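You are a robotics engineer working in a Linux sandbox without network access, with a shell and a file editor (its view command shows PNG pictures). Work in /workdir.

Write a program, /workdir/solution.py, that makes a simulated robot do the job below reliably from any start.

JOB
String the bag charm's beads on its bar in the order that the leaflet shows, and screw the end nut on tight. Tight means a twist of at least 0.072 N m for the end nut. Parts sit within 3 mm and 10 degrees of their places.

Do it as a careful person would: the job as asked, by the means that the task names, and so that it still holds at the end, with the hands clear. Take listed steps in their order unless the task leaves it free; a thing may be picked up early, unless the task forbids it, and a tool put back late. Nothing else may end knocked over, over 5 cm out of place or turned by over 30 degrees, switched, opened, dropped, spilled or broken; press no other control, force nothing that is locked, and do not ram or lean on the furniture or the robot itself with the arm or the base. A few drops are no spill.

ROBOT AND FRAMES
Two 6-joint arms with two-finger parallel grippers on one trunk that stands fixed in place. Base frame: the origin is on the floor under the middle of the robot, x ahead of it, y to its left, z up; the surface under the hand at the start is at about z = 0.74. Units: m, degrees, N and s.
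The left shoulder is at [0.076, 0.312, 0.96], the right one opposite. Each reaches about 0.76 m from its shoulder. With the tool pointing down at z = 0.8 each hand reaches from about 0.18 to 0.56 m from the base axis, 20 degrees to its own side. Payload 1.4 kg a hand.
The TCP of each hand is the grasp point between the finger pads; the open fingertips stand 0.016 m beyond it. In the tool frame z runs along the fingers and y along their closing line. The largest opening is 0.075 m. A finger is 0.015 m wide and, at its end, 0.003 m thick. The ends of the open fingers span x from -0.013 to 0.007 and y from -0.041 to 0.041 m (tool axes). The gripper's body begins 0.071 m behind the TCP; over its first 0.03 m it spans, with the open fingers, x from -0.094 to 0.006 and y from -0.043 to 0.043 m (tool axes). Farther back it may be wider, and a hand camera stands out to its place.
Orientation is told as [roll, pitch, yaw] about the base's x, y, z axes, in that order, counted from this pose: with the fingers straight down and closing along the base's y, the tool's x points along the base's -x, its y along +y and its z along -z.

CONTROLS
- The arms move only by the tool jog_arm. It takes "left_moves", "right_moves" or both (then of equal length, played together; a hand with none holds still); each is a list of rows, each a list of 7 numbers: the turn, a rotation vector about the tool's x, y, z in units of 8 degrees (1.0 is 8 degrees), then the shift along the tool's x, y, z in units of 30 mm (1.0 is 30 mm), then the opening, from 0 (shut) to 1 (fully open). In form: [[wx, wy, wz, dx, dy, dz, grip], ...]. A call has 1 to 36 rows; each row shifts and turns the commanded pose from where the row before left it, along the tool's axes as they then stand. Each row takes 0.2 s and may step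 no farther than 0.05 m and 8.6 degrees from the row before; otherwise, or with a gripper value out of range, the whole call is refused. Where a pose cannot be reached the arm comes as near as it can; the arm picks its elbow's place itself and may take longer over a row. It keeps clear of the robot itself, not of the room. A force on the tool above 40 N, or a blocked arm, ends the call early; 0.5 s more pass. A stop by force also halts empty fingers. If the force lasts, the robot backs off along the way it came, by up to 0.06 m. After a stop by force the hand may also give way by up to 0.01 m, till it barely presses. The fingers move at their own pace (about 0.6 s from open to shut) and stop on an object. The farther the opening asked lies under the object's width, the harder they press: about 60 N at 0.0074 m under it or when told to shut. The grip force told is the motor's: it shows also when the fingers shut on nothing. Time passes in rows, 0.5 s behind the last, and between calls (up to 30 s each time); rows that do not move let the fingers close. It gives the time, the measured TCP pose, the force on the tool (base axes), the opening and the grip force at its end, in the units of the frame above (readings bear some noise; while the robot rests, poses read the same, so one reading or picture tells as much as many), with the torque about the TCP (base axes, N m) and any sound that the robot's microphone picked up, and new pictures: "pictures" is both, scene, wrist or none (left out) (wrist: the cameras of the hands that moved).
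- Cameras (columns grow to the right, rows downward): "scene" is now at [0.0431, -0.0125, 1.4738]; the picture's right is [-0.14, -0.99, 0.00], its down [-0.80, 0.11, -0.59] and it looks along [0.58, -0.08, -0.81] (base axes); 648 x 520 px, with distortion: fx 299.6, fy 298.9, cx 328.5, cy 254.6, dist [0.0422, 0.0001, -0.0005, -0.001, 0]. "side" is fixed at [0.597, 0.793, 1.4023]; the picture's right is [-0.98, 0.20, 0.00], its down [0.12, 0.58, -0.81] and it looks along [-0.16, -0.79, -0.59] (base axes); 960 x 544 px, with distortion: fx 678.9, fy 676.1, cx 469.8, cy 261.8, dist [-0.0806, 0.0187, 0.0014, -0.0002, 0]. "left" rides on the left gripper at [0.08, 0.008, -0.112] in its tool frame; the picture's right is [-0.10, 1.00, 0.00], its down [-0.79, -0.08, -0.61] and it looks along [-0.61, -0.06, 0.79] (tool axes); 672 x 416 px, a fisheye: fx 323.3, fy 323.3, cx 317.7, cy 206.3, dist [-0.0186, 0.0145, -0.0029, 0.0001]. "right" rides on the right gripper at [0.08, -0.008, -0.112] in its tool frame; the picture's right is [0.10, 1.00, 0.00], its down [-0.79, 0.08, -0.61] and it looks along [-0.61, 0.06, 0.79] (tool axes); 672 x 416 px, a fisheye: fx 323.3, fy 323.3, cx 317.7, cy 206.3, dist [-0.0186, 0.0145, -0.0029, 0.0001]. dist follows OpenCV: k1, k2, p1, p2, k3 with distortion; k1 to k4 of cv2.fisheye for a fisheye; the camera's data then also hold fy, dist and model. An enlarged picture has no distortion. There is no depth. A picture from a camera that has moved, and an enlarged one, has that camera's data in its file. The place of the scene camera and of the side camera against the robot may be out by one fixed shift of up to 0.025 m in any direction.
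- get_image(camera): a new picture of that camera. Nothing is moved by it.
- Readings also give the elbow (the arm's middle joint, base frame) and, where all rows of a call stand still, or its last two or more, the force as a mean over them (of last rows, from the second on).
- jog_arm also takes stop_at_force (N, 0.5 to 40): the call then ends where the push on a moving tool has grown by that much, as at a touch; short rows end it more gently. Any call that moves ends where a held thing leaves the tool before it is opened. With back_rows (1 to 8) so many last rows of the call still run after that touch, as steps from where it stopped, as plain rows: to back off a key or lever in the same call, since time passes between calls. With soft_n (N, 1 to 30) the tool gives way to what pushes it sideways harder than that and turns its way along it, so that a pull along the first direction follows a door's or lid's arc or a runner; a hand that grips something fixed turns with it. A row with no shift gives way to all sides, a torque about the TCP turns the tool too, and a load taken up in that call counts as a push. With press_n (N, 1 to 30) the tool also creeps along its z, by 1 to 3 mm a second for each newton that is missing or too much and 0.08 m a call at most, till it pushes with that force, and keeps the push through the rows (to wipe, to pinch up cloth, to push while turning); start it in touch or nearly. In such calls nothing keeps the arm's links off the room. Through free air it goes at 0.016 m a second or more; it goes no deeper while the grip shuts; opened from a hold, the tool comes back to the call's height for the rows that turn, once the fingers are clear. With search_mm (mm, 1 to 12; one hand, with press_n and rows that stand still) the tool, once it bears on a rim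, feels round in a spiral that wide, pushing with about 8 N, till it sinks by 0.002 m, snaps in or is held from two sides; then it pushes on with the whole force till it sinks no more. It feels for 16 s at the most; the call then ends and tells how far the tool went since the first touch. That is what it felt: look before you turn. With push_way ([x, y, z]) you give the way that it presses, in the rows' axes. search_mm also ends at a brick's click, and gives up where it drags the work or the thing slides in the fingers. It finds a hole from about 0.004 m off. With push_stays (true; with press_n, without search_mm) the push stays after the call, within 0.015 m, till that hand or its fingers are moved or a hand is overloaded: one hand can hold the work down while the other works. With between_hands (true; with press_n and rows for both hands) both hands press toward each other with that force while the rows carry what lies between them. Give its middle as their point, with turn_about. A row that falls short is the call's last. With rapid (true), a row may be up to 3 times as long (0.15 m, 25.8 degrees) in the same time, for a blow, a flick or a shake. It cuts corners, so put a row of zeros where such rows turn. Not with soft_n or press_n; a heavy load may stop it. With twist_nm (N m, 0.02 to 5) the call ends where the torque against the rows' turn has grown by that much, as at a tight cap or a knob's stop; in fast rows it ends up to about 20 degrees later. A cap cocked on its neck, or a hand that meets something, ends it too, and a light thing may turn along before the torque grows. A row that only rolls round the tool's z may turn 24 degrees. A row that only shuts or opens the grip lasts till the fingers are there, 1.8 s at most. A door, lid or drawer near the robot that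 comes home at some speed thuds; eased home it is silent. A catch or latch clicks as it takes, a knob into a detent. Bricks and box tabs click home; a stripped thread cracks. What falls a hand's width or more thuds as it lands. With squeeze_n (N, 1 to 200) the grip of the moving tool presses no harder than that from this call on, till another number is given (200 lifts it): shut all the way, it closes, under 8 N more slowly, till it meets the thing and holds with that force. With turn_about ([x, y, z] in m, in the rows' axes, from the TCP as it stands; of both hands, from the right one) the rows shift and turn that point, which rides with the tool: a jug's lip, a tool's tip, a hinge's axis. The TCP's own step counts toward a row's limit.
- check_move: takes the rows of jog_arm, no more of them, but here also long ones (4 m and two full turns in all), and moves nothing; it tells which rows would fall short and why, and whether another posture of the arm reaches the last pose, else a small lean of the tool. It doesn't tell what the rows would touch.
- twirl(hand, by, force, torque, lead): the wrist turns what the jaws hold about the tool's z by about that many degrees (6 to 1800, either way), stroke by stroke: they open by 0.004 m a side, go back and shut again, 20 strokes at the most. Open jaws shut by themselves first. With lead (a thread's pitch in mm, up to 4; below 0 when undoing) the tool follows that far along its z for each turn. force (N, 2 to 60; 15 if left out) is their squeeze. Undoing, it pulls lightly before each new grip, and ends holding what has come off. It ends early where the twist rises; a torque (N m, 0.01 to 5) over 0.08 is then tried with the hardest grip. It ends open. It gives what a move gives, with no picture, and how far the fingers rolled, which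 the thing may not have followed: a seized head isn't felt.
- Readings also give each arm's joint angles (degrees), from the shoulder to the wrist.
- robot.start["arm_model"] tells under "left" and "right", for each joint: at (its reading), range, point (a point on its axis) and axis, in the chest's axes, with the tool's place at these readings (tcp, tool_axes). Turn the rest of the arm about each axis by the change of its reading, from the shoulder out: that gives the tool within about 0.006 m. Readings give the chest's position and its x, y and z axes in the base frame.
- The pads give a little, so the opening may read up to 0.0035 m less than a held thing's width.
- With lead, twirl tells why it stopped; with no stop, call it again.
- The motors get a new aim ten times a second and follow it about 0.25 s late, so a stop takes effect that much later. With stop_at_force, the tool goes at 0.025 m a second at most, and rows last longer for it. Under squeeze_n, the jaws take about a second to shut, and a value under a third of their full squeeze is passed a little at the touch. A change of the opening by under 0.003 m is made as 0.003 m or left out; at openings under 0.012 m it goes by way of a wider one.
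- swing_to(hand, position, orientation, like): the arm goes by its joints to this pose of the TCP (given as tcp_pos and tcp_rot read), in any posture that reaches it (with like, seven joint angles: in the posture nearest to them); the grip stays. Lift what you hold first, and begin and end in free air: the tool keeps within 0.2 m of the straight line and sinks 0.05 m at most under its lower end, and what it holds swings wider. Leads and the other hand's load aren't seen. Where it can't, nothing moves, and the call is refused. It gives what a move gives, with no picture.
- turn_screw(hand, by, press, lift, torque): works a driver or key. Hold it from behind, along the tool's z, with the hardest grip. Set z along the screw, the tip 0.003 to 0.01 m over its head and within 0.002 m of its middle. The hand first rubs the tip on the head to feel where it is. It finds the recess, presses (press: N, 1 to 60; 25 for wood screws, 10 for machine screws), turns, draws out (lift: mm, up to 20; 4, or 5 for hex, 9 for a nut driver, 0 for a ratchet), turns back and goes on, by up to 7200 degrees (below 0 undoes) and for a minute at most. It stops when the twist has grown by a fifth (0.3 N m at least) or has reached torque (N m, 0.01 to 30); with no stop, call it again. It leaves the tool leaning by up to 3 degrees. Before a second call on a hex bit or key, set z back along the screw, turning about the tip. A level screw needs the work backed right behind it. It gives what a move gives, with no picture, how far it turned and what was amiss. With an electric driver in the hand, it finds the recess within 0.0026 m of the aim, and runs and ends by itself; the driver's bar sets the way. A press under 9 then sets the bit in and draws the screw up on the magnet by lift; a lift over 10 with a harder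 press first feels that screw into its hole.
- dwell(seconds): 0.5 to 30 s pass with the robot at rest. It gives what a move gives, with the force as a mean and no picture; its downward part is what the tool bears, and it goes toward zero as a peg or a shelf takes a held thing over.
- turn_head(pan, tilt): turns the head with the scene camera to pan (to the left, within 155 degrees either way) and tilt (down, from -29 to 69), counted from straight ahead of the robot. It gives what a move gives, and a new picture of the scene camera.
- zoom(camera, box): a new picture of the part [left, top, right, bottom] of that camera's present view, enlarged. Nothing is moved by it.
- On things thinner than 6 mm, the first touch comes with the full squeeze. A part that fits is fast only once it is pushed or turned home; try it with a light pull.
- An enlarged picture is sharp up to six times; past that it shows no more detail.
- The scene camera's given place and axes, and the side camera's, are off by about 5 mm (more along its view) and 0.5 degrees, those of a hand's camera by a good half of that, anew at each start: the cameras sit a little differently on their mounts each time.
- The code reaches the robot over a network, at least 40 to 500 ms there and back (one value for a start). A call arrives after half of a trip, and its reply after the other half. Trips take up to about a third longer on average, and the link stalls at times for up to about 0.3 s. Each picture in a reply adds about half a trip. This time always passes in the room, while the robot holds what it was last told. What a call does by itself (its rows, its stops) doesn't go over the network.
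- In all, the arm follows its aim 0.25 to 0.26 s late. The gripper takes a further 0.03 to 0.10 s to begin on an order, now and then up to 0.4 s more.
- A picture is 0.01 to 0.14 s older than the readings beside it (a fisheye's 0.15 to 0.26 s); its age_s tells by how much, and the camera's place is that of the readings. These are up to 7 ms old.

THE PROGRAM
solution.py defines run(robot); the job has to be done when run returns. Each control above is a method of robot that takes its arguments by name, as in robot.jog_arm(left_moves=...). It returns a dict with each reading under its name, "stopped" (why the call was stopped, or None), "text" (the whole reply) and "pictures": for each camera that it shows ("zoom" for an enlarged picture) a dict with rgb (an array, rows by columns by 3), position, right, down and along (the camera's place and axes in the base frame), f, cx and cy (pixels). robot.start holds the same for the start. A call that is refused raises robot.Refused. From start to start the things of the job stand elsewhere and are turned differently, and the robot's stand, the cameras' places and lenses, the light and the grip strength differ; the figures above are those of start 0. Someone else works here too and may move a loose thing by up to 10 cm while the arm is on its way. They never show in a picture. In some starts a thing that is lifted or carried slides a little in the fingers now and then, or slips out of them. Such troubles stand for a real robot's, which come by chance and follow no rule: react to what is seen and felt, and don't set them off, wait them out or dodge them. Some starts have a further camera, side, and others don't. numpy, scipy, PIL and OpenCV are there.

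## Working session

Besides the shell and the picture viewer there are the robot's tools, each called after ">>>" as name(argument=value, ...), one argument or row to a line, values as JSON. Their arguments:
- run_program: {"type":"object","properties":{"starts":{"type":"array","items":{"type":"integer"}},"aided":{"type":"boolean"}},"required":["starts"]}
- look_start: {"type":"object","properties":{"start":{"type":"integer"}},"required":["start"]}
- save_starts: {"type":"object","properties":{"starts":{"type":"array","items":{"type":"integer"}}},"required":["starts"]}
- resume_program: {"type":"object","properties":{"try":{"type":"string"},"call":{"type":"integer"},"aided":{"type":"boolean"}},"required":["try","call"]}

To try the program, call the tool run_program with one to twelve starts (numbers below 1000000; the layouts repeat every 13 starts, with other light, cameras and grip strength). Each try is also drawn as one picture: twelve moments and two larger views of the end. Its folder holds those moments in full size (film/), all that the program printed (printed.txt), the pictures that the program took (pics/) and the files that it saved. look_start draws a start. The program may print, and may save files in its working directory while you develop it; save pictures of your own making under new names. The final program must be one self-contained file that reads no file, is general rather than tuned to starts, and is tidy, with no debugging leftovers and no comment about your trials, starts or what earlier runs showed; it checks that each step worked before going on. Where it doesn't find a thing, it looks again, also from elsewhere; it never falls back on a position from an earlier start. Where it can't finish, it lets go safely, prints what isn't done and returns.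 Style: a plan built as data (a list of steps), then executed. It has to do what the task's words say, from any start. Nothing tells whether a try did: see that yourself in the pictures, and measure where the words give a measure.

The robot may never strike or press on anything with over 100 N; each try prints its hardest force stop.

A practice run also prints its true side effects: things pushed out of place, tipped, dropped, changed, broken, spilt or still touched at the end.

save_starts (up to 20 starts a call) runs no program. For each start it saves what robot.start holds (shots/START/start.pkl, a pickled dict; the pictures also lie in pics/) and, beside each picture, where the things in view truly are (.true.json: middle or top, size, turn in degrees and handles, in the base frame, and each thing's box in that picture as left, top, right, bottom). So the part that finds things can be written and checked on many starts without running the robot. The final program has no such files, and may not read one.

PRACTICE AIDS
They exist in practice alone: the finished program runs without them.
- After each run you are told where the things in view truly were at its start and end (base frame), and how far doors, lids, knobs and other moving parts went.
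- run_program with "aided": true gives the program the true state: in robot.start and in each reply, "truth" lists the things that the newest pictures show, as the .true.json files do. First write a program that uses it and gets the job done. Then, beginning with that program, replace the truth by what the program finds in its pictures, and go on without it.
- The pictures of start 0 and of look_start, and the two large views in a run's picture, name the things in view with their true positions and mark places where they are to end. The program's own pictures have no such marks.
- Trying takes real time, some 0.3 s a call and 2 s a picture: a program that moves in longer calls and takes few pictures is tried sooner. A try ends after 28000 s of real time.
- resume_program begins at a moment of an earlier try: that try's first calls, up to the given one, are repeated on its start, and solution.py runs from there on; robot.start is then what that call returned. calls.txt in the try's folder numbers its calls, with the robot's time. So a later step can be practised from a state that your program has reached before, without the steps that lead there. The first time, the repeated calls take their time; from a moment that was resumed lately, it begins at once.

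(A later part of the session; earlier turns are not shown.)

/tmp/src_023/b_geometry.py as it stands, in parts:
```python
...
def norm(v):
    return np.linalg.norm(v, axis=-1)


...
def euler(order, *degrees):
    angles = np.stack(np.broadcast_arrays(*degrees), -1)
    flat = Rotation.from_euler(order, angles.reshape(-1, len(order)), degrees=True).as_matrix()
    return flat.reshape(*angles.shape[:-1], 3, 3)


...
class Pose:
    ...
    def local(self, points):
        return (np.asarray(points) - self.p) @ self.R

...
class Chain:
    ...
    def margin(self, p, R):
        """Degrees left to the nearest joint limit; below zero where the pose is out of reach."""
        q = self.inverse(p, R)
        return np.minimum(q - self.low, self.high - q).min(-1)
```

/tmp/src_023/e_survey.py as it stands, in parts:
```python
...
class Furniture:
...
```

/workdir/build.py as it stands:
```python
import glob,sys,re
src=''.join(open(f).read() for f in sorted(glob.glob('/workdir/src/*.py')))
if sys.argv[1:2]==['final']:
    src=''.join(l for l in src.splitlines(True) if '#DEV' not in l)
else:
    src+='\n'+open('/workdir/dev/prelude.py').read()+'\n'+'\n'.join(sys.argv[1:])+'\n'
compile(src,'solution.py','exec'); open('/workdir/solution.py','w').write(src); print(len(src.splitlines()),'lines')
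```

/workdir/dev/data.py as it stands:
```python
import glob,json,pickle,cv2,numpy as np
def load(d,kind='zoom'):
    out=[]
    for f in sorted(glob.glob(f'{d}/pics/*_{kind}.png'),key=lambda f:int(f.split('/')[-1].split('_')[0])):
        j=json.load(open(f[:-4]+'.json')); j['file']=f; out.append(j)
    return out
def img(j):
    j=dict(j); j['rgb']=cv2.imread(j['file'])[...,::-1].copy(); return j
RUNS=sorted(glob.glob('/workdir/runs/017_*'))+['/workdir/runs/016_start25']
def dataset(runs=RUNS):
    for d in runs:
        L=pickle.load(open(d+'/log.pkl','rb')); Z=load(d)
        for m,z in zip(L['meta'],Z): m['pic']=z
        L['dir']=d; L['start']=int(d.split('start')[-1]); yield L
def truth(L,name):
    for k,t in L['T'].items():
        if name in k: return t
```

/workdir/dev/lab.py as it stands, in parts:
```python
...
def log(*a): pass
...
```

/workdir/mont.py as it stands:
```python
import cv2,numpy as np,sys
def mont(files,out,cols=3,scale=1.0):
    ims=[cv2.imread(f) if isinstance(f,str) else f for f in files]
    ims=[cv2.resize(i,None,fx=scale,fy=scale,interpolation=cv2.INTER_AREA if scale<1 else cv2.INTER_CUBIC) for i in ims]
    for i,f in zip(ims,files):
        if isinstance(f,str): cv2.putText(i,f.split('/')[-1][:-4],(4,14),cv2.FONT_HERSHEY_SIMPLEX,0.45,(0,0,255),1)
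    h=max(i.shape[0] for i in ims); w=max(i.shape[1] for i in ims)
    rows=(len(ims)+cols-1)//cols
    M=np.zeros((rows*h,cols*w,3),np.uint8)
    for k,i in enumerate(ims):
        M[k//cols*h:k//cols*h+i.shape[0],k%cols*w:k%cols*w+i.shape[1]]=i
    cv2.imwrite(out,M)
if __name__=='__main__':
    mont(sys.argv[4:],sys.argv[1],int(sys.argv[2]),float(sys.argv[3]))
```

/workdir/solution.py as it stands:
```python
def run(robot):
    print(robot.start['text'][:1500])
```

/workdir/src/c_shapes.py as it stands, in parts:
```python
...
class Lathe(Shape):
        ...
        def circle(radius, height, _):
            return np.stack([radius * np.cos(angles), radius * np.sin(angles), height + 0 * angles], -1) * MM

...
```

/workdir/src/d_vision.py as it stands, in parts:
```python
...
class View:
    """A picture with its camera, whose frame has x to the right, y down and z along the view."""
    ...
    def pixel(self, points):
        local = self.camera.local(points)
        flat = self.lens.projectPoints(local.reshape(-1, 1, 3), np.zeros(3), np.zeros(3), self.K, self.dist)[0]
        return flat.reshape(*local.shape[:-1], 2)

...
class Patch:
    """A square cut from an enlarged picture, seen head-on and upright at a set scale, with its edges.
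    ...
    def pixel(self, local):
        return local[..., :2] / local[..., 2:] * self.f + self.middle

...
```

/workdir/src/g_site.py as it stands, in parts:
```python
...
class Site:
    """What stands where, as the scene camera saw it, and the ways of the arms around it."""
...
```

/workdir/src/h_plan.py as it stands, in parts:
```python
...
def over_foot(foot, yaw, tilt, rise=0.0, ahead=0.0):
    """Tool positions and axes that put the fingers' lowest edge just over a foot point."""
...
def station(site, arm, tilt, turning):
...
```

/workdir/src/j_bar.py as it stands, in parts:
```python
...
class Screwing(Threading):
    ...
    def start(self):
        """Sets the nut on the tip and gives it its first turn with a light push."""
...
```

```bash
cd /workdir && python build.py >/dev/null && cat dev/lab.py | head -40; cat > /tmp/st.py <<'E'
import sys,pickle,json,os
os.chdir('/tmp')
exec(open('/workdir/solution.py').read())
class R:
    def __init__(s,st): s.start=st
for S in range(13):
    st=pickle.load(open(f'/workdir/shots/{S}/start.pkl','rb'))
    T={t['name']:t for t in json.load(open(f'/workdir/shots/{S}/pics/000_scene.true.json'))}
    arms=[Arm(R(st),'left'),Arm(R(st),'right')]
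    site=Site(arms)
    b=np.array(T['beading block']['centre']); b[2]=BLOCK_TOP
    lf=np.array(T['bag charm leaflet']['centre'])
    site.furniture=Furniture(Pose(lf,euler('ZY',0,-60)),[],Pose(b,np.eye(3)))
    out=[]
    for turning in (False,True):
      for arm in arms:
        for tilt in THREADING_LEANS:
            s=station(site,arm,tilt,turning)
            if np.isfinite(s.cost):
                p,Rr=over_foot(site.furniture.tip,s.yaw,tilt)
                m=min(arm.chain.margin(p+l*UP,Rr) for l in (-.015,.045))
                out.append(f'{arm.side[0]}{tilt}{"T" if turning else ""}:{s.cost:.1f}/y{s.yaw}/m{m:.0f}'+(f'/s{s.sweep}' if turning else ''))
    print(S,b[:2].round(3),' '.join(out))
E
python /tmp/st.py 2>&1 | tail -20 | sed 's/\[0\./[./'
```

```text
import sys,glob; sys.path.insert(0,'/workdir')
def log(*a): pass
heard=keep=show=tell=truly=log
for _f in sorted(glob.glob('/workdir/src/*.py')): exec(compile(open(_f).read(),_f,'exec'))
exec(open('/workdir/dev/data.py').read())
from mont import mont
import time
np.set_printoptions(precision=2,suppress=True,linewidth=170)
def overlay(view,shape,pose,half=0.018,size=280,text='',gamma=0.7,centre=None,extra=()):
    P=Patch(view,pose.p if centre is None else centre,half,size/2/(half/MM))
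    I=(255*(np.clip(P.rgb,0,255)/255.)**gamma).astype(np.uint8)[...,::-1].copy()
    for sh,po in [(shape,pose),*extra]:
        if sh is None: continue
        pts,n,l,w,o=sh.trace(P.camera.inverse()@po)
        for u,oo in zip(P.pixel(pts),o): cv2.circle(I,(int(round(u[0])),int(round(u[1]))),0 if not oo else 1,(0,255,0) if oo else (0,0,255),-1)
    for i,t in enumerate(text.split('\n')): cv2.putText(I,t,(2,12+13*i),cv2.FONT_HERSHEY_SIMPLEX,0.42,(255,255,0),1)
    return I
Traceback (most recent call last):
  File "/tmp/st.py", line 8, in <module>
    T={t['name']:t for t in json.load(open(f'/workdir/shots/{S}/pics/000_scene.true.json'))}
       ~^^^^^^^^
TypeError: string indices must be integers, not 'str'
```

```bash
cd /workdir && cat dev/data.py | head -20; sed -i "s#for t in json.load(open(f'/workdir/shots/{S}/pics/000_scene.true.json'))}#for t in json.load(open(f'/workdir/shots/{S}/pics/000_scene.true.json'))['things']}#" /tmp/st.py; python /tmp/st.py 2>&1 | tail -20
```

```text
import glob,json,pickle,cv2,numpy as np
def load(d,kind='zoom'):
    out=[]
    for f in sorted(glob.glob(f'{d}/pics/*_{kind}.png'),key=lambda f:int(f.split('/')[-1].split('_')[0])):
        j=json.load(open(f[:-4]+'.json')); j['file']=f; out.append(j)
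    return out
def img(j):
    j=dict(j); j['rgb']=cv2.imread(j['file'])[...,::-1].copy(); return j
RUNS=sorted(glob.glob('/workdir/runs/017_*'))+['/workdir/runs/016_start25']
def dataset(runs=RUNS):
    for d in runs:
        L=pickle.load(open(d+'/log.pkl','rb')); Z=load(d)
        for m,z in zip(L['meta'],Z): m['pic']=z
        L['dir']=d; L['start']=int(d.split('start')[-1]); yield L
def truth(L,name):
    for k,t in L['T'].items():
        if name in k: return t
Traceback (most recent call last):
  File "/tmp/st.py", line 11, in <module>
    b=np.array(T['beading block']['centre']); b[2]=BLOCK_TOP
               ~^^^^^^^^^^^^^^^^^
KeyError: 'beading block'
```

```bash
cd /workdir && python - <<'E'
import json
d=json.load(open('/workdir/shots/3/pics/000_scene.true.json'))
print(d.keys())
for k,v in d.items():
    if k!='things': print(k, str(v)[:600])
print([t['name'] for t in d['things']])
E
```

```text
dict_keys(['time_s', 'things'])
time_s 0.0
['gold spacer bead', 'teal round bead', 'white hexagon bead', 'pink melon bead', 'yellow cube bead', 'purple round bead', 'black spacer bead', 'end nut', 'bead board']
```

```bash
cd /workdir && python - <<'E'
import re
s=open('/tmp/st.py').read()
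s=re.sub(r"    T=\{.*\n","",s)
s=s.replace("    b=np.array(T['beading block']['centre']); b[2]=BLOCK_TOP\n    lf=np.array(T['bag charm leaflet']['centre'])\n","    b=np.array([BX[S],0.0,BLOCK_TOP]); lf=b+[.21,-.04,.1]\n").replace("for S in range(13):","BX=dict(zip(range(5),(.50,.53,.55,.57,.59)))\nfor S in BX:")
open('/tmp/st.py','w').write(s)
E
python /tmp/st.py; grep -h -A40 "===== gold" runs/02[234]_*/log.txt | grep -m200 "now T" | awk '{print $2,$3}' | sort | uniq -c | sort -k2 | awk '{printf "%s%s x%s  ",$2,$3,$1}'
```

```text
0 [0.5 0. ] l30:1.4/y-60/m23 l35:1.3/y-70/m29 l40:1.3/y-80/m31 l45:1.3/y-90/m27 r30:1.4/y20/m27 r35:1.3/y10/m36 r40:1.3/y10/m46 r45:1.3/y10/m54 l30T:2.7/y-10/m24/s70 l35T:1.7/y0/m30/s90 l40T:1.6/y0/m40/s90 l45T:1.4/y0/m49/s90 r30T:2.6/y70/m17/s80 r35T:1.3/y70/m30/s90 r40T:1.3/y70/m39/s90 r45T:1.3/y60/m54/s90
1 [0.5 0. ] l30:2.6/y-30/m12 l35:1.3/y-50/m25 l40:1.3/y-70/m25 l45:1.3/y-80/m25 r30:2.5/y30/m12 r35:1.3/y10/m23 r40:1.3/y10/m36 r45:1.3/y10/m46 l35T:3.3/y-10/m23/s60 l40T:2.6/y0/m30/s80 l45T:2.1/y10/m31/s90 r35T:3.5/y60/m20/s60 r40T:2.0/y70/m26/s80 r45T:1.3/y70/m36/s90
2 [0.6 0. ] l35:1.8/y-30/m18 l40:1.3/y-60/m23 l45:1.3/y-70/m26 r35:1.8/y30/m18 r40:1.3/y20/m32 r45:1.3/y20/m43 l35T:6.2/y-10/m11/s40 l40T:3.6/y0/m20/s70 l45T:2.5/y10/m23/s90 r35T:5.6/y50/m13/s40 r40T:2.7/y60/m23/s70 r45T:2.0/y70/m26/s80
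3 [0.6 0. ] l40:1.3/y-40/m22 l45:1.3/y-60/m25 r40:1.3/y30/m23 r45:1.3/y20/m35 l40T:4.7/y-20/m22/s40 l45T:3.5/y0/m24/s70 r40T:4.5/y50/m18/s50 r45T:2.7/y60/m25/s70
4 [0.6 0. ] l40:2.7/y-30/m10 l45:1.3/y-40/m26 r40:2.6/y30/m10 r45:1.3/y20/m27 l45T:4.5/y-10/m22/s50 r45T:4.1/y50/m21/s50
T[393,298, x1  T[394,300, x1  T[399,221, x1  T[446,301, x1  T[447,302, x1  T[449,301, x2  T[451,21, x1  T[452,221, x1  T[452,26, x1  T[453,9, x1  T[550,-45, x1  T[550,-46, x1  T[550,105, x1  T[550,5, x1  T[550,55, x2  
```

```bash
cd /workdir && grep -n -B5 "does not show the bar" runs/024_start35/log.txt runs/024_start29/log.txt runs/024_start33/log.txt | grep -E "bar |!|jaws" | cut -c10-120
```

```text
start35/log.txt-262-   173 bar 21/0.03 [-0.9  8.  14.1]
start35/log.txt:263:!! the hand's camera does not show the bar's tip
start35/log.txt-397-!- the other hand's camera does not show the right fingers
start35/log.txt-399-   269 bar 30/0.06 [-5.6 -3.8  2.9]
start35/log.txt-400-   270 jaws 38/0.63 [ 9.6 -6.6 40.1] [-1.   3.5 -5.6]
start35/log.txt-401-   271 bar -9/-0.02 [ 9.   0.5 10.9]
start35/log.txt:402:!- the hand's camera does not show the bar's tip
start35/log.txt:403:!! the hand's camera does not show the bar's tip
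start35/log.txt-488-!- the cameras do not agree on where the black spacer bead is
start35/log.txt-490-   335 bar 35/0.15 [ 4.5  3.9 -1.4]
start35/log.txt-491-   336 jaws 37/0.63 [ 8.6 -6.5 39.3] [-1.3  3.3 -5.7]
start35/log.txt-492-   337 bar 5/0.03 [14.6  0.8 13.8]
start35/log.txt:493:!- the hand's camera does not show the bar's tip
start35/log.txt:494:!! the hand's camera does not show the bar's tip
start29/log.txt-263-   188 bar 48/0.47 [ -4.  -14.3  -2.2]
start29/log.txt-264-   189 jaws 35/0.63 [ 0.6  3.5 39.2] [ 0.2 -0.   8.2]
start29/log.txt-265-   190 bar 10/0.01 [ 4.3 -2.9 14.2]
start29/log.txt:266:!- the hand's camera does not show the bar's tip
start29/log.txt-317-   228 bar 46/0.40 [ -4.4 -14.5  -0.4]
start29/log.txt-318-   229 jaws 34/0.61 [ 1.2  2.  40.1] [0.8 0.7 3.4]
start29/log.txt-319-   230 bar 1/-0.10 [ 4.6 -3.3 14.3]
start29/log.txt:320:!- the hand's camera does not show the bar's tip
start33/log.txt-441-   298 bar 58/0.35 [-0.3  0.2 -0.4]
start33/log.txt-442-   299 jaws 39/0.64 [-1.7 -8.9 41.1] [ -6.6   3.9 -10.1]
start33/log.txt-443-   300 bar -0/0.01 [22.6 -7.8 -0.4]
start33/log.txt:444:!- the hand's camera does not show the bar's tip
```

```bash
cd /workdir && cat ims.py | head -20; python ims.py 35@173,268:272,334:338 29@187:191 33@297:301; sed -n 392,403p runs/024_start35/log.txt; sed -n 258,276p runs/024_start29/log.txt
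```

```text
import sys,glob,pickle,cv2,numpy as np
from mont import mont
def rundir(s): return sorted(glob.glob(f'/workdir/runs/*_start{s}'))[-1]
if __name__=='__main__':
    out=[]
    for arg in sys.argv[1:]:
        s,sel=arg.split('@'); IM=pickle.load(open(rundir(s)+'/ims.pkl','rb'))
        for part in sel.split(','):
            idx=range(len(IM))[slice(*[int(x) if x else None for x in part.split(':')])] if ':' in part else [int(part)]
            out+=[cv2.imdecode(np.frombuffer(IM[i],np.uint8),1) for i in idx]
    mont(out,'/tmp/m1.png',8,1)
   263 bar 42/0.57 [ 6.7 32.9 10.5]
   264 jaws 29/0.54 [12.4  2.4  3.2] [-1.6  4.  -3.7]
   265 bar 57/0.71 [-9.8 -3.3  6. ]
   266 hold 41/0.62 [ 4.5 -0.4 12.9] [-0.1 -0.   1. ] 14.4
   267 jaws 10/0.45 [-5.4 -2.8  8.7] [ 0.2 -5.5  0.2]
!- the other hand's camera does not show the right fingers
   268 hold 42/0.62 [ 4.7 -0.3 13.1] [-0.1 -0.   1. ] 14.4
   269 bar 30/0.06 [-5.6 -3.8  2.9]
   270 jaws 38/0.63 [ 9.6 -6.6 40.1] [-1.   3.5 -5.6]
   271 bar -9/-0.02 [ 9.   0.5 10.9]
!- the hand's camera does not show the bar's tip
!! the hand's camera does not show the bar's tip
   185 fol 52/0.72 [-1.5 -1.3  0.3]
  miss [-1.2  0.5 -0.8]
  left [-0.6 -0.1  0.1]
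   186 hold 54/0.76 [ 0.2 -0.4 11.7] [-0.  0.  1.] 15.9
   187 hold 51/0.71 [ 0.8  0.6 12.3] [0. 0. 1.] 15.9
   188 bar 48/0.47 [ -4.  -14.3  -2.2]
   189 jaws 35/0.63 [ 0.6  3.5 39.2] [ 0.2 -0.   8.2]
   190 bar 10/0.01 [ 4.3 -2.9 14.2]
!- the hand's camera does not show the bar's tip
   191 hold 51/0.74 [ 0.7  0.  11.6] [0. 0. 1.] 15.9
   192 bar 51/0.56 [-1.6  0.6  4.3]
   193 jaws 33/0.61 [-1.5  1.2 -4. ] [ 0.  -3.3  4.3]
   194 bar 49/0.69 [-2.5  0.7 -0.2]
   195 hold 47/0.76 [ 1.2  0.5 13.4] [0. 0. 1.] 15.9
   196 jaws 38/0.66 [0.4 1.  0.2] [ 1.  -0.5 -0.1]
   197 side 27/0.67 -0.04 2.12
   198 bar 45/0.63 [ 0.4 -0.3 -2. ]
   199 bar 43/0.61 [0.3 0.1 0.2]
  gauge [ 3.2 -2.4 20.2] [-1.3  1.9] T[553, -46, 916]|2 d1.2 Traceback (most recent call last):
  File "/workdir/ims.py", line 7, in <module>
    s,sel=arg.split('@'); IM=pickle.load(open(rundir(s)+'/ims.pkl','rb'))
                                         ~~~~^^^^^^^^^^^^^^^^^^^^^^^^^^^
FileNotFoundError: [Errno 2] No such file or directory: '/workdir/runs/025_start35/ims.pkl'
```

View /tmp/m1.png

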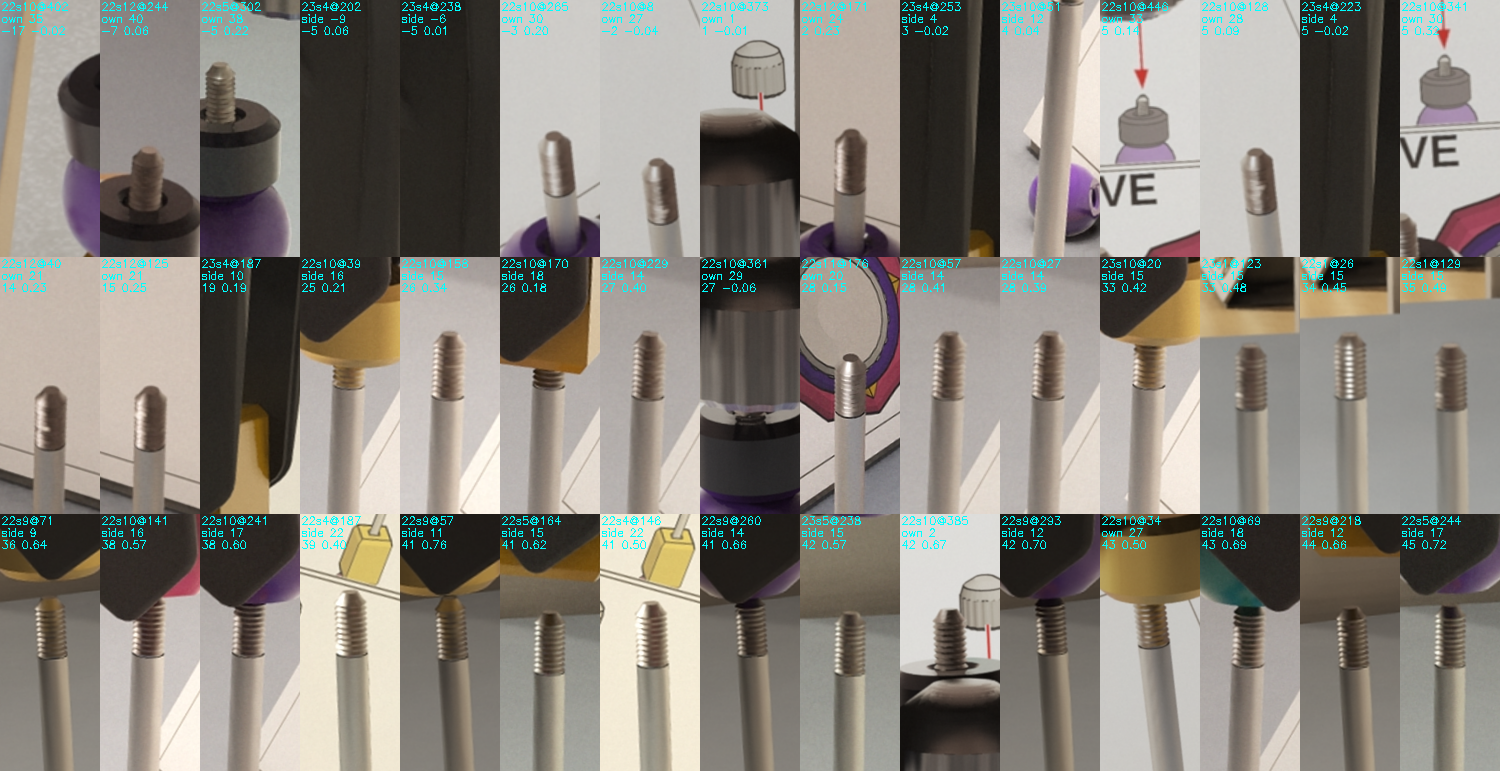

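```bash
cd /workdir && sed -i "s#return sorted(glob.glob(f'/workdir/runs/\*_start{s}'))\[-1\]#return sorted(glob.glob(f'/workdir/runs/*_start{s}/ims.pkl'))[-1][:-8]#" ims.py && python ims.py 35@173,268:272,334:338 29@187:191,193 33@297:301; cat dev/sideview.py
```

```text
exec(open('/workdir/dev/lab.py').read())
def rundir(s): return sorted(glob.glob(f'/workdir/runs/*_start{s}'))[-1]
def whole(s,i,scale=0.6):
    d=rundir(s); M=pickle.load(open(d+'/meta.pkl','rb')); Z=load(d); m=M[i]
    v=View(img(Z[m['n']]),Pose(*m['cam'])); I=(255*(v.rgb/255.)**0.75).astype(np.uint8)[...,::-1].copy()
    u=v.pixel(m['p']).astype(int); cv2.drawMarker(I,tuple(map(int,u)),(0,255,0),cv2.MARKER_CROSS,16,1)
    cv2.putText(I,f"{s}@{i} {m['tag']} {m['job'][:5]} {m['score']:.0f}",(4,24),cv2.FONT_HERSHEY_SIMPLEX,0.8,(255,255,0),2)
    return cv2.resize(I,(380,380),interpolation=cv2.INTER_AREA)
if __name__=='__main__':
    out=[]
    for a in sys.argv[1:]:
        s,sel=a.split('@'); out+=[whole(s,int(i)) for i in sel.split(',')]
    mont(out,'/tmp/m1.png',4,1)
```

View /tmp/m1.png

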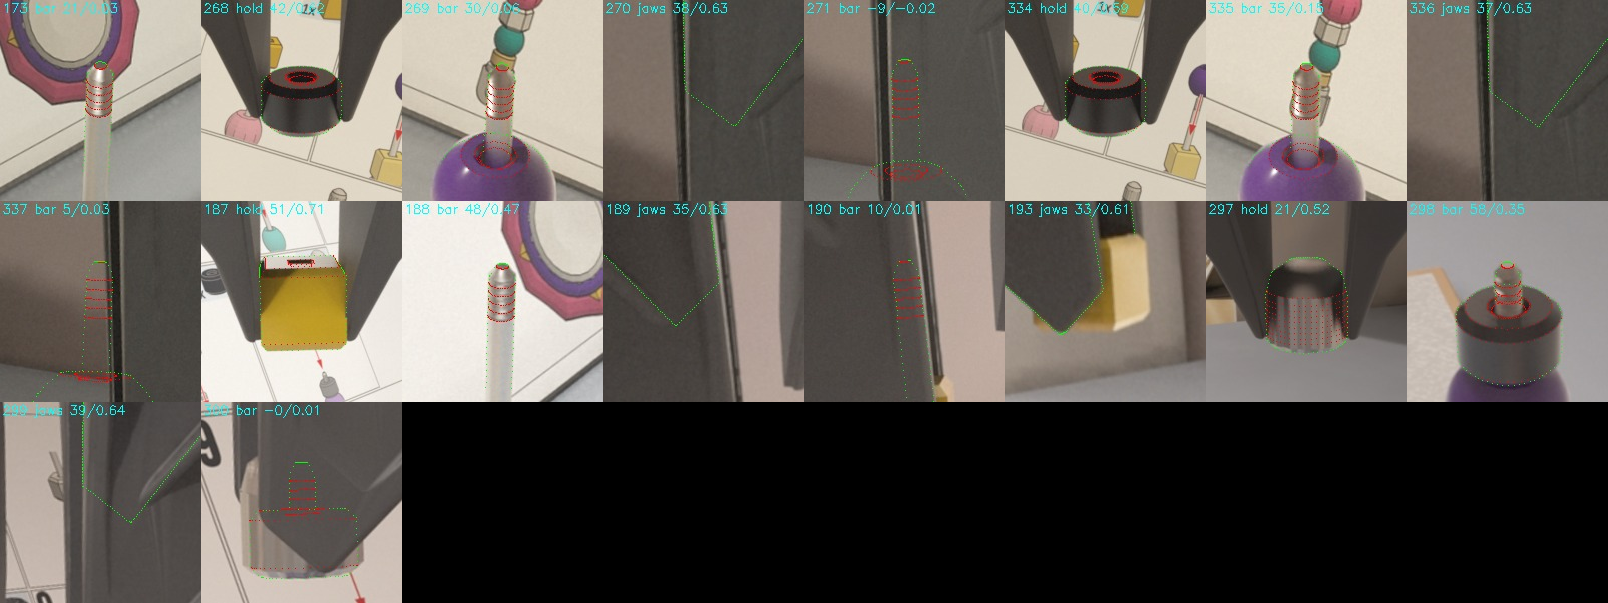

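```bash
cd /workdir && sed -i "s#return sorted(glob.glob(f'/workdir/runs/\*_start{s}'))\[-1\]#return sorted(glob.glob(f'/workdir/runs/*_start{s}/ims.pkl'))[-1][:-8]#" dev/sideview.py; cat > /tmp/jw.py <<'E'
import glob,re,numpy as np,sys
first=[];later=[];own=[];bad=[]
for f in sorted(glob.glob('/workdir/runs/02[34]_*/log.txt')):
    L=open(f).read().split('\n'); S=f.split('start')[1].split('/')[0]
    for i,l in enumerate(L):
        m=re.match(r'\s+(\d+) jaws (-?\d+)/(\S+) \[([^\]]*)\]',l)
        if m:
            v=[float(x) for x in m[4].split()]
            (later if ' hold ' in L[i-1] else first).append([int(m[2]),*v])
            if int(m[2])<16: bad.append((f[14:17],S,m[1],m[2],m[4], 'later' if ' hold ' in L[i-1] else 'first'))
        m=re.match(r'\s+(\d+) bar (-?\d+)/(\S+) \[([^\]]*)\]',l)
        if m and '024' in f and ' hold ' in L[i-1]: own.append((int(m[2]),float(m[3]),S,m[1]))
first=np.array(first);later=np.array(later)
print(len(first),'first: |xy|',np.percentile(np.hypot(first[:,1],first[:,2]),[50,90,99,100]).round(1),'z',np.sort(first[:,3])[[0,1,2,10,-10,-9,-8,-7,-6,-5,-1]], 'score',np.percentile(first[:,0],[0,2,10,50]))
print(len(later),'later: |d|',np.percentile(np.linalg.norm(later[:,1:],axis=1),[50,90,99,100]).round(1),'score',np.percentile(later[:,0],[0,1,2,10,50]))
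for b in bad: print(b)
print(sorted(own)[:14])
E
python /tmp/jw.py; sed -n 1,222p src/d_vision.py
```

```text
192 first: |xy| [ 4.7 11.2 16.1 19.4] z [-20.4 -18.8 -18.3  -8.4  20.5  22.   25.9  29.6  32.7  39.2  41.1] score [15. 21. 33. 42.]
1023 later: |d| [ 0.8  1.9  6.9 10.6] score [10. 20. 22. 28. 37.]
('023', '9', '67', '13', '6.  2.1 6.2', 'later')
('024', '33', '250', '14', ' 1.2  0.6 -1.8', 'later')
('024', '33', '260', '14', '-0.1 -0.8  4.1', 'later')
('024', '35', '53', '10', '7.  1.5 7. ', 'later')
('024', '35', '267', '10', '-5.4 -2.8  8.7', 'later')
('024', '35', '281', '15', '9.3 1.1 8.2', 'first')
[(21, 0.03, '35', '173'), (23, 0.06, '35', '67'), (26, 0.11, '35', '185'), (27, 0.1, '35', '7'), (28, 0.14, '35', '55'), (29, 0.13, '4', '182'), (29, 0.18, '35', '224'), (30, 0.06, '35', '269'), (30, 0.17, '35', '137'), (31, 0.18, '26', '248'), (31, 0.18, '4', '102'), (32, 0.06, '4', '313'), (32, 0.21, '4', '19'), (32, 0.24, '37', '226')]


# ------------------------------------------------------------------------------------------------ vision

FAINT = 0.035


class View:
    """A picture with its camera, whose frame has x to the right, y down and z along the view."""

    def __init__(self, picture, camera=None):
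        self.rgb = picture.get('rgb')
        axes = np.array([picture['right'], picture['down'], picture['along']]).T
        self.camera = camera or Pose(np.array(picture['position'], float), turned(turn_of(axes)))
        self.K = np.array([[picture['f'], 0, picture['cx']], [0, picture.get('fy', picture['f']), picture['cy']],
                           [0, 0, 1.0]])
        self.lens = cv2.fisheye if picture.get('model') == 'fisheye' else cv2
        self.dist = np.array(picture.get('dist', np.zeros(5)), float)

    def pixel(self, points):
        local = self.camera.local(points)
        flat = self.lens.projectPoints(local.reshape(-1, 1, 3), np.zeros(3), np.zeros(3), self.K, self.dist)[0]
        return flat.reshape(*local.shape[:-1], 2)

    def ray(self, pixels):
        pixels = np.asarray(pixels, float)
        flat = self.lens.undistortPoints(pixels.reshape(-1, 1, 2), self.K, self.dist).reshape(pixels.shape)
        return unit(np.concatenate([flat, np.ones_like(flat[..., :1])], -1)) @ self.camera.R.T

    def at_height(self, pixels, z):
        return ray_to_height(self.camera.p, self.ray(pixels), z)

    def drop(self, point, z):
        """Where the line of sight through a point is at height z."""
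        return ray_to_height(self.camera.p, point - self.camera.p, z)

    def level_with(self, point, other):
        """Where the line of sight through a point is as far from the camera as another point."""
        return self.camera.p + unit(point - self.camera.p) * norm(other - self.camera.p)

    def steadied(self, pose, earlier):
        """A fitted pose whose distance, the least certain of it, is averaged with an earlier one's."""
        return Pose(0.4 * pose.p + 0.6 * self.level_with(pose.p, earlier.p), pose.R)

    def shows(self, points, border=2):
        pixels = self.pixel(points)
        within = ((pixels > border) & (pixels < np.array(self.rgb.shape[1::-1]) - border)).all(-1)
        return within & (self.camera.local(points)[..., 2] > 0)

    def colours(self, points):
        """The colours at those of the points that are in the picture."""
        seen = points[self.shows(points)]
        return sample(self.rgb, self.pixel(seen)[None])[0] + 1.0 if len(seen) else np.full((1, 3), 128.0)

    def colours_about(self, centre, radius):
        across = np.column_stack(grid(*[np.linspace(-radius, radius, 13)] * 2))
        return self.colours(centre + across[norm(across) <= radius] @ self.camera.R.T[:2])


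def ray_to_height(origin, ray, z):
    return origin + ray * (z - origin[2]) / ray[..., 2:]


def sample(image, pixels):
    pixels = np.asarray(pixels, np.float32)
    return cv2.remap(image, pixels[..., 0], pixels[..., 1], cv2.INTER_LINEAR)


@dataclass
class Fit:
    pose: Pose
    score: float
    outline: float


class Patch:
    """A square cut from an enlarged picture, seen head-on and upright at a set scale, with its edges.

    What lies behind the hidden bodies, each given by its corners, is left out, and steps in brightness of less than
    the share faint count for little.
    """
    BINS = 12
    CHANNELS = np.array([[0.33, 0.34, 0.33], [0.8, -0.8, 0.0], [0.3, 0.3, -0.6]], np.float32)

    def __init__(self, view, centre, half, per_mm, blur=1.0, hidden=(), faint=FAINT):
        sight = centre - view.camera.p
        right = unit(np.cross(sight, UP))
        self.camera = Pose(view.camera.p, np.array([right, np.cross(unit(sight), right), unit(sight)]).T)
        self.distance, self.per_mm = norm(sight), per_mm
        self.f, self.middle = per_mm / MM * self.distance, round(half / MM * per_mm)
        size = (2 * self.middle + 1,) * 2
        K = np.array([[self.f, 0, self.middle], [0, self.f, self.middle], [0, 0, 1]])
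        H = view.K @ view.camera.R.T @ self.camera.R @ np.linalg.inv(K)
        shrink = view.K[0, 0] / self.f / (unit(sight) @ view.camera.axis)
        source = cv2.GaussianBlur(view.rgb, (0, 0), 0.4 * shrink) if shrink > 1.3 else view.rgb
        flags = cv2.INTER_LINEAR | cv2.WARP_INVERSE_MAP
        self.rgb = cv2.warpPerspective(source.astype(np.float32), H, size, flags=flags, borderMode=cv2.BORDER_REPLICATE)
        inside = cv2.warpPerspective(np.ones(source.shape[:2], np.float32), H, size, flags=flags)
        self.shown = cv2.erode((inside > 0.99).astype(np.float32), np.ones((5, 5)))
        self._find_edges(blur * max(1.0, 0.8 / shrink), faint)
        for corners in hidden:
            outline = cv2.convexHull(self.pixel(self.camera.local(corners)).round().astype(np.int32))
            cv2.fillConvexPoly(self.shown, outline, 0)
            cv2.polylines(self.shown, [outline], True, 0, round(2 * per_mm))

    def _find_edges(self, blur, faint):
        smooth = cv2.GaussianBlur(np.log(self.rgb + 14) @ self.CHANNELS.T, (0, 0), blur)
        gain = np.hypot(blur, 0.8) * np.sqrt(2 * np.pi) / 8
        gx, gy = (cv2.Sobel(smooth, -1, *d) * gain for d in ((1, 0), (0, 1)))
        self.tensor = np.stack([(gx * gx).sum(2), (gx * gy).sum(2), (gy * gy).sum(2)], -1).astype(np.float32)
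        power = self.tensor[..., 0] + self.tensor[..., 2]
        self.faint = max(faint ** 2, 4 * np.quantile(power[self.shown > 0], 0.3)) if self.shown.any() else 1.0

    def pixel(self, local):
        return local[..., :2] / local[..., 2:] * self.f + self.middle

    def ray(self, pixel):
        return unit(np.append((np.asarray(pixel, float) - self.middle) / self.f, 1))

    def edge_maps(self, slack):
        """Per direction, how well an edge within slack of each pixel runs that way."""
        xx, xy, yy = np.moveaxis(self.tensor, -1, 0)
        power, angle = np.hypot(xx - yy, 2 * xy), 0.5 * np.arctan2(2 * xy, xx - yy)
        pixels = np.stack(np.meshgrid(*[np.arange(len(power))] * 2), -1)
        step = np.stack([np.cos(angle), np.sin(angle)], -1)
        ridge = (power >= sample(power, pixels + step)) & (power >= sample(power, pixels - step))
        strength = ridge * power / (power + 2 * self.faint) * self.shown
        reach = slack / MM * self.per_mm
        disc = cv2.getStructuringElement(cv2.MORPH_ELLIPSE, (2 * max(1, round(reach)) + 1,) * 2)
        maps = []
        for way in np.arange(self.BINS) * np.pi / self.BINS:
            aligned = (strength * np.exp(5 * (np.cos(2 * (angle - way)) - 1))).astype(np.float32)
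            maps.append(cv2.GaussianBlur(cv2.dilate(aligned, disc), (0, 0), max(0.7, 0.7 * reach)))
        maps = np.array(maps)
        return (maps - 0.7 * maps.mean(0) - 0.12) * self.shown

    def template(self, shape, pose, count):
        """Evenly drawn edge points of a shape: pixel offsets from its middle, direction bins, weight of each."""
        points, normals, lengths, weights, _ = shape.trace(pose)
        total = np.cumsum(lengths * weights)
        drawn = np.searchsorted(total, (np.arange(count) + 0.5) / count * total[-1])
        offsets = (self.pixel(points[drawn]) - self.pixel(pose.p)).round().astype(int)
        bins = (np.arctan2(normals[drawn, 1], normals[drawn, 0]) / np.pi * self.BINS).round().astype(int) % self.BINS
        return offsets, bins, total[-1] / count

    def sweep(self, maps, shape, poses, reach, stride, count=72):
        """Scores of each pose, given in this camera's frame, shifted over a square of pixels."""
        steps = int(reach / MM * self.per_mm / stride)
        pad = steps * stride + self.middle // 2
        padded = np.pad(maps, ((0, 0), (pad, pad), (pad, pad)))
        span = 2 * steps * stride + 1
        windows = np.lib.stride_tricks.sliding_window_view(padded, (span, span), (1, 2))[..., ::stride, ::stride]
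        scores = []
        for pose in poses:
            offsets, bins, weight = self.template(shape, pose, count)
            x, y = np.clip(offsets + self.pixel(pose.p).round().astype(int) + pad - steps * stride,
                           0, windows.shape[1] - 1).T
            scores.append(windows[bins, y, x].sum(0) * weight)
        return np.array(scores), (np.arange(2 * steps + 1) - steps) * stride

    def profiles(self, points, normals, reach):
        """Edge strength along each point's normal, with the offsets in pixels."""
        offsets = np.arange(-np.ceil(reach), np.ceil(reach) + 0.1, 0.5)
        pixels = self.pixel(points)
        xx, xy, yy = np.moveaxis(sample(self.tensor, pixels[:, None] + normals[:, None] * offsets[:, None]), -1, 0)
        nx, ny = normals[:, :1], normals[:, 1:]
        across = xx * nx * nx + 2 * xy * nx * ny + yy * ny * ny
        strength = across / (across + self.faint) * (across / (xx + yy + 1e-9)) ** 6
        peak = np.zeros(across.shape, bool)
        peak[:, 1:-1] = (across[:, 1:-1] > across[:, :-2]) & (across[:, 1:-1] >= across[:, 2:])
        shown = sample(self.shown, pixels[:, None])[:, 0]
        return strength * peak, offsets, shown

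    def ripple(self, points):
        """How much the picture changes from top to bottom at each of the points, from 0 to 1."""
        pixels = self.pixel(self.camera.local(points))[None]
        change = sample(self.tensor, pixels)[0, :, 2]
        return change / (change + self.faint) * sample(self.shown, pixels)[0]

    def refine(self, shape, pose, slack=0.7 * MM, depth=0.02, tilt=20.0):
        """Pulls a pose onto the edges near it; depth and tilt say how far it may stray along the view and turn."""
        first = pose = self.camera.inverse() @ pose
        stiffness = 1 / np.array([0.02, 0.02, depth, *np.radians([tilt] * 3)]) ** 2
        finest = max(0.13 * self.per_mm, 0.8)
        for sigma in np.maximum(slack / MM * self.per_mm * 0.78 ** np.arange(10), finest):
            points, normals, lengths, weights, outline = shape.trace(pose)
            strength, offsets, shown = self.profiles(points, normals, 2.5 * sigma + 1)
            pull = strength * np.exp(-0.5 * (offsets / sigma) ** 2)
            keen = pull ** 2
            target = (keen * offsets).sum(1) / (keen.sum(1) + 1e-9)
            trust = lengths * weights * shown * pull.max(1) / sigma ** 2
            push = np.column_stack([normals, -(normals * points[:, :2]).sum(1) / points[:, 2]]) * self.f / points[:, 2:]
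            J = np.hstack([push, np.cross(points - pose.p, push)])
            strayed = np.concatenate([pose.p - first.p, turn_of(pose.R @ first.R.T)])
            step = np.linalg.solve(J.T * trust @ J + np.diag(stiffness), J.T @ (trust * target) - stiffness * strayed)
            pose = Pose(pose.p + step[:3], turned(step[3:]) @ pose.R)
        return self.rate(shape, self.camera @ pose, finest)

    def rate(self, shape, pose, slack):
        """How well a shape's edges show within slack pixels: in mm beyond chance, and as a share of its outline."""
        points, normals, lengths, weights, outline = shape.trace(self.camera.inverse() @ pose)
        strength, offsets, shown = self.profiles(points, normals, 4 * slack + 1)
        match = (strength * np.exp(-0.5 * (offsets / (1.5 * slack)) ** 2)).max(1)
        lengths = lengths * shown
        return Fit(pose, float((lengths * weights * (match - 0.25)).sum()),
                   float((lengths * match)[outline].sum() / (lengths[outline].sum() + 3)))


def find(view, shape, centre, turns, reach, scales=(1.0,), per_mm=7.0, tries=4, hidden=(), faint=FAINT, **freedom):
    """The best fit of a shape within reach of centre; it may be turned in any of the given ways."""
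    wide = Patch(view, centre, reach + 1.15 * shape.extent + 20 * MM / per_mm, 0.43 * per_mm, 0.9, hidden, faint)
    poses = [Pose(UP * wide.distance * scale, wide.camera.R.T @ R) for R in turns for scale in scales]
    scores, offsets = wide.sweep(wide.edge_maps(3.1 * MM / per_mm), shape, poses, reach, 2)
    fits, close = [], None
    peaks, places = (sorted(np.argwhere(scores == around), key=lambda index: -scores[tuple(index)])
                     for around in (maximum_filter(scores, (1, 3, 3)), maximum_filter(scores.max(0), 7)))
    for k, row, column in peaks[:tries] + places[1:tries - 2]:
        pose = wide.camera @ Pose(wide.ray(wide.middle + offsets[[column, row]]) * poses[k].p[2], poses[k].R)
        if close is None or norm(close.pixel(close.camera.local(pose.p)) - close.middle) > 12:
            close = Patch(view, pose.p, 1.15 * shape.extent + 30 * MM / per_mm, per_mm, 1.0, hidden, faint)
        fits.append(close.refine(shape, pose, 4.9 * MM / per_mm, **freedom))
    return max(fits, key=lambda fit: fit.score)
```

```bash
cd /workdir && grep -n -B16 -m1 "do not agree" runs/024_start26/log.txt | cut -c1-120; grep -n "DOUBT\|^!" runs/024_start26/log.txt | cut -c1-110; grep -c DOUBT runs/024_*/log.txt | tr '\n' ' '
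```

```text
119-   79 side 12/0.56 3.47 -1.22
120-   80 bar 48/0.51 [ 0.4  0.4 -0.2]
121-   81 bar 54/0.66 [-0.2 -0.1 -0.2]
122-  gauge [1.9 1.  8.5] [-1.3  1.7] T[553, 7, 906]|1 d-0.7 
123-   82 hold 29/0.52 [ 0.   0.5 13.6] [-0.  0.  1.] 18.3
124-   83 jaws 41/0.67 [ 1.5 -0.6  4.1] [-1.5  1.1  1.8]
125-   84 side -2/0.20 -0.48 -0.02
126-   85 bar 51/0.57 [-1.1 -0.6  0.6]
127-   86 bar 52/0.60 [ 0.  -0.1 -0. ]
128-  gauge [ 1.9  2.5 11.5] [-2.   3.2] T[552, 8, 903]|1 d4.8 DOUBT
129-   87 hold 27/0.51 [ 0.1  0.3 13.6] [0.  0.1 1. ] 18.3
130-   88 jaws 39/0.65 [-1.1 -0.5  1.4] [ 0.9 -0.1  0. ]
131-   89 side 3/0.48 -7.08 2.15
132-   90 bar 53/0.59 [0.2 0.1 0.2]
133-   91 bar 56/0.65 [ 0.  -0.1 -0. ]
134-  gauge [-4.9 -2.8 17.1] [-1.9  3.1] T[552, 7, 904]|1 d7.6 DOUBT
135:!- the cameras do not agree on where the teal round bead is
23:!! the gold spacer bead is not where it was seen
116:  gauge [-4.  -2.7 16.7] [-1.3  2. ] T[552, 7, 904]|1 d7.5 DOUBT
128:  gauge [ 1.9  2.5 11.5] [-2.   3.2] T[552, 8, 903]|1 d4.8 DOUBT
134:  gauge [-4.9 -2.8 17.1] [-1.9  3.1] T[552, 7, 904]|1 d7.6 DOUBT
135:!- the cameras do not agree on where the teal round bead is
200:  gauge [ 5.4  2.4 13.4] [2.8 0.7] T[556, 8, 904]|3 d4.9 DOUBT
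206:  gauge [ 4.5  1.6 18.6] [1.  4.2] T[556, 8, 906]|3 d7.0 DOUBT
212:  gauge [ 5.5  1.9 21.4] [2.8 1.7] T[557, 8, 910]|3 d6.5 DOUBT
213:!- the cameras do not agree on where the white hexagon bead is
223:  gauge [ 6.6  2.6 23. ] [ 3.1 -0. ] T[558, 8, 913]|3 d4.8 DOUBT
229:  gauge [ 5.5  1.8 22.8] [2.9 1. ] T[557, 7, 913]|3 d5.4 DOUBT
235:  gauge [ 4.9  1.3 34. ] [2.2 2.2] T[558, 8, 920]|3 d8.3 DOUBT
236:!- the cameras do not agree on where the white hexagon bead is
237:!! the cameras do not agree on where the white hexagon bead is
runs/024_start10/log.txt:1 runs/024_start26/log.txt:9 runs/024_start27/log.txt:0 runs/024_start28/log.txt:0 runs/024_start29/log.txt:0 runs/024_start31/log.txt:3 runs/024_start32/log.txt:0 runs/024_start33/log.txt:1 runs/024_start34/log.txt:0 runs/024_start35/log.txt:4 runs/024_start37/log.txt:0 runs/024_start4/log.txt:0 
```

```bash
cd /workdir && sed -n 195,212p runs/024_start26/log.txt | cut -c1-100; python ims.py 26@79,82:85,89,133:137,138:142
```

```text
   137 hold 56/0.69 [ 0.7 -0.2 13.1] [0. 0. 1.] 17.7
   138 jaws 41/0.68 [ 0.1  0.  -0. ] [0.4 0.1 0.1]
   139 side -1/0.25 -0.4 -0.03
   140 bar 46/0.46 [-3.6 -0.4  3.5]
   141 bar 55/0.68 [ 0.1 -0.2  0. ]
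  gauge [ 5.4  2.4 13.4] [2.8 0.7] T[556, 8, 904]|3 d4.9 DOUBT
   142 hold 54/0.69 [ 0.8 -0.1 13.3] [0. 0. 1.] 17.7
   143 jaws 41/0.68 [-0.   0.1 -0.2] [0.4 0.1 0. ]
   144 side -1/0.23 -1.9 2.27
   145 bar 45/0.43 [-0.7 -0.3  0.2]
   146 bar 55/0.69 [-0.  -0.1 -0. ]
  gauge [ 4.5  1.6 18.6] [1.  4.2] T[556, 8, 906]|3 d7.0 DOUBT
   147 hold 54/0.69 [ 0.8  0.1 13.4] [0. 0. 1.] 17.7
   148 jaws 41/0.68 [-0.5  0.  -0.2] [0.3 0.  0. ]
   149 side 1/0.29 -0.04 1.85
   150 bar 43/0.39 [-0.6 -0.6  0.2]
   151 bar 52/0.67 [-0.  -0.1 -0.1]
  gauge [ 5.5  1.9 21.4] [2.8 1.7] T[557, 8, 910]|3 d6.5 DOUBT
```

View /tmp/m1.png

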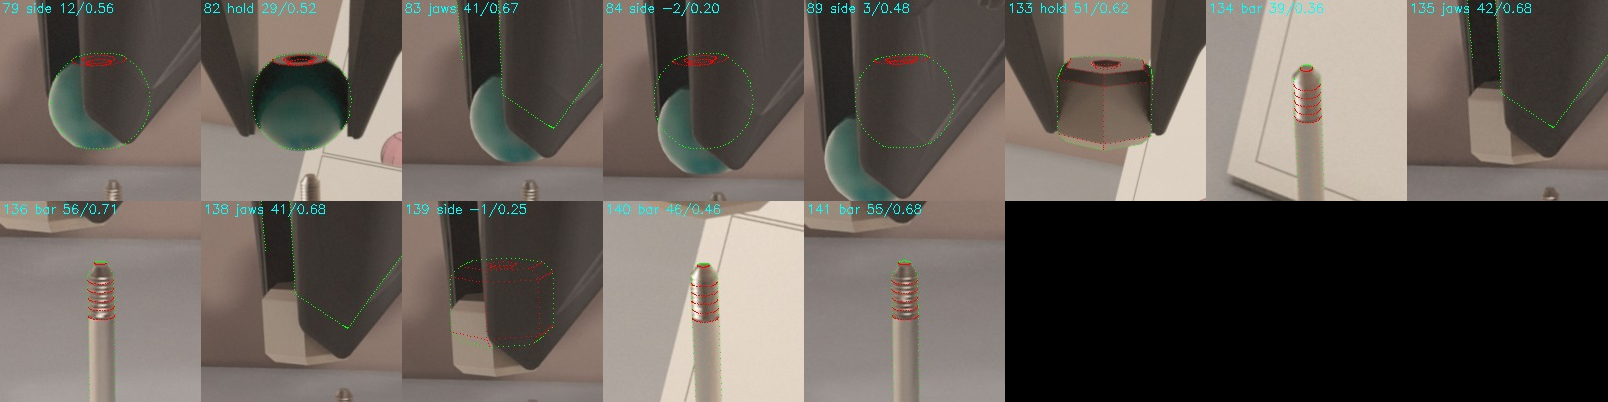

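```bash
cd /workdir && grep -n "def finger" -A22 src/c_shapes.py; cat > /tmp/v.py <<'E'
exec(open('/workdir/dev/lab.py').read())
def rundir(s): return sorted(glob.glob(f'/workdir/runs/*_start{s}/ims.pkl'))[-1][:-8]
out=[]
for s,i in (26,138),(35,270),(29,193):
    d=rundir(s); M=pickle.load(open(d+'/meta.pkl','rb')); Z=load(d); m=M[i]
    v=View(img(Z[m['n']]),Pose(*m['cam']))
    P=Patch(v,m['p']+(0 if s==35 else .015)*UP-(.015 if s==35 else 0)*UP,0.035,7)
    g=np.log(P.rgb.mean(2)+14); lo=np.percentile(g,3); I=np.clip((g-lo)/0.7*255,0,255).astype(np.uint8)
    I=cv2.cvtColor(I,cv2.COLOR_GRAY2BGR); u=P.pixel(P.camera.local(m['p'])).astype(int); cv2.circle(I,tuple(map(int,u)),3,(0,255,0),-1)
    out.append(I)
mont(out,'/tmp/m1.png',3,1)
E
python /tmp/v.py
```

```text
155:def finger(opening, side, length=26):
156-    """The end of one finger, in a frame with the tool's axes that lies between the tips."""
157-    inner = opening / 2 / MM
158-    return loft([(-4.8 - 0.76 * length, 7, *sorted([side * inner, side * (inner + 2.85 + 0.172 * length)]), -length),
159-                 (-4.8, 7, *sorted([side * inner, side * (inner + 2.85)]), -0.3)], [-1, 0], spacing=0.6 * MM)
160-
161-
162-def typical(colours):
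163-    """The hue, saturation and brightness of the median colour."""
164-    return cv2.cvtColor(np.float32([[np.median(colours, 0)]]), cv2.COLOR_RGB2HSV)[0, 0]
165-
166-
167-@dataclass(frozen=True)
168-class Kind:
169-    """A part's shape and looks: ranges of hue, saturation and brightness against the table, and its least gloss."""
170-    name: str
171-    shape: Lathe
172-    hue: tuple = (-180, 180)
173-    saturation: tuple = (0.35, 1.0)
174-    brightness: tuple = (0.2, 3.0)
175-    gloss: float = 0.0
176-
177-    def misfit(self, colours):
```

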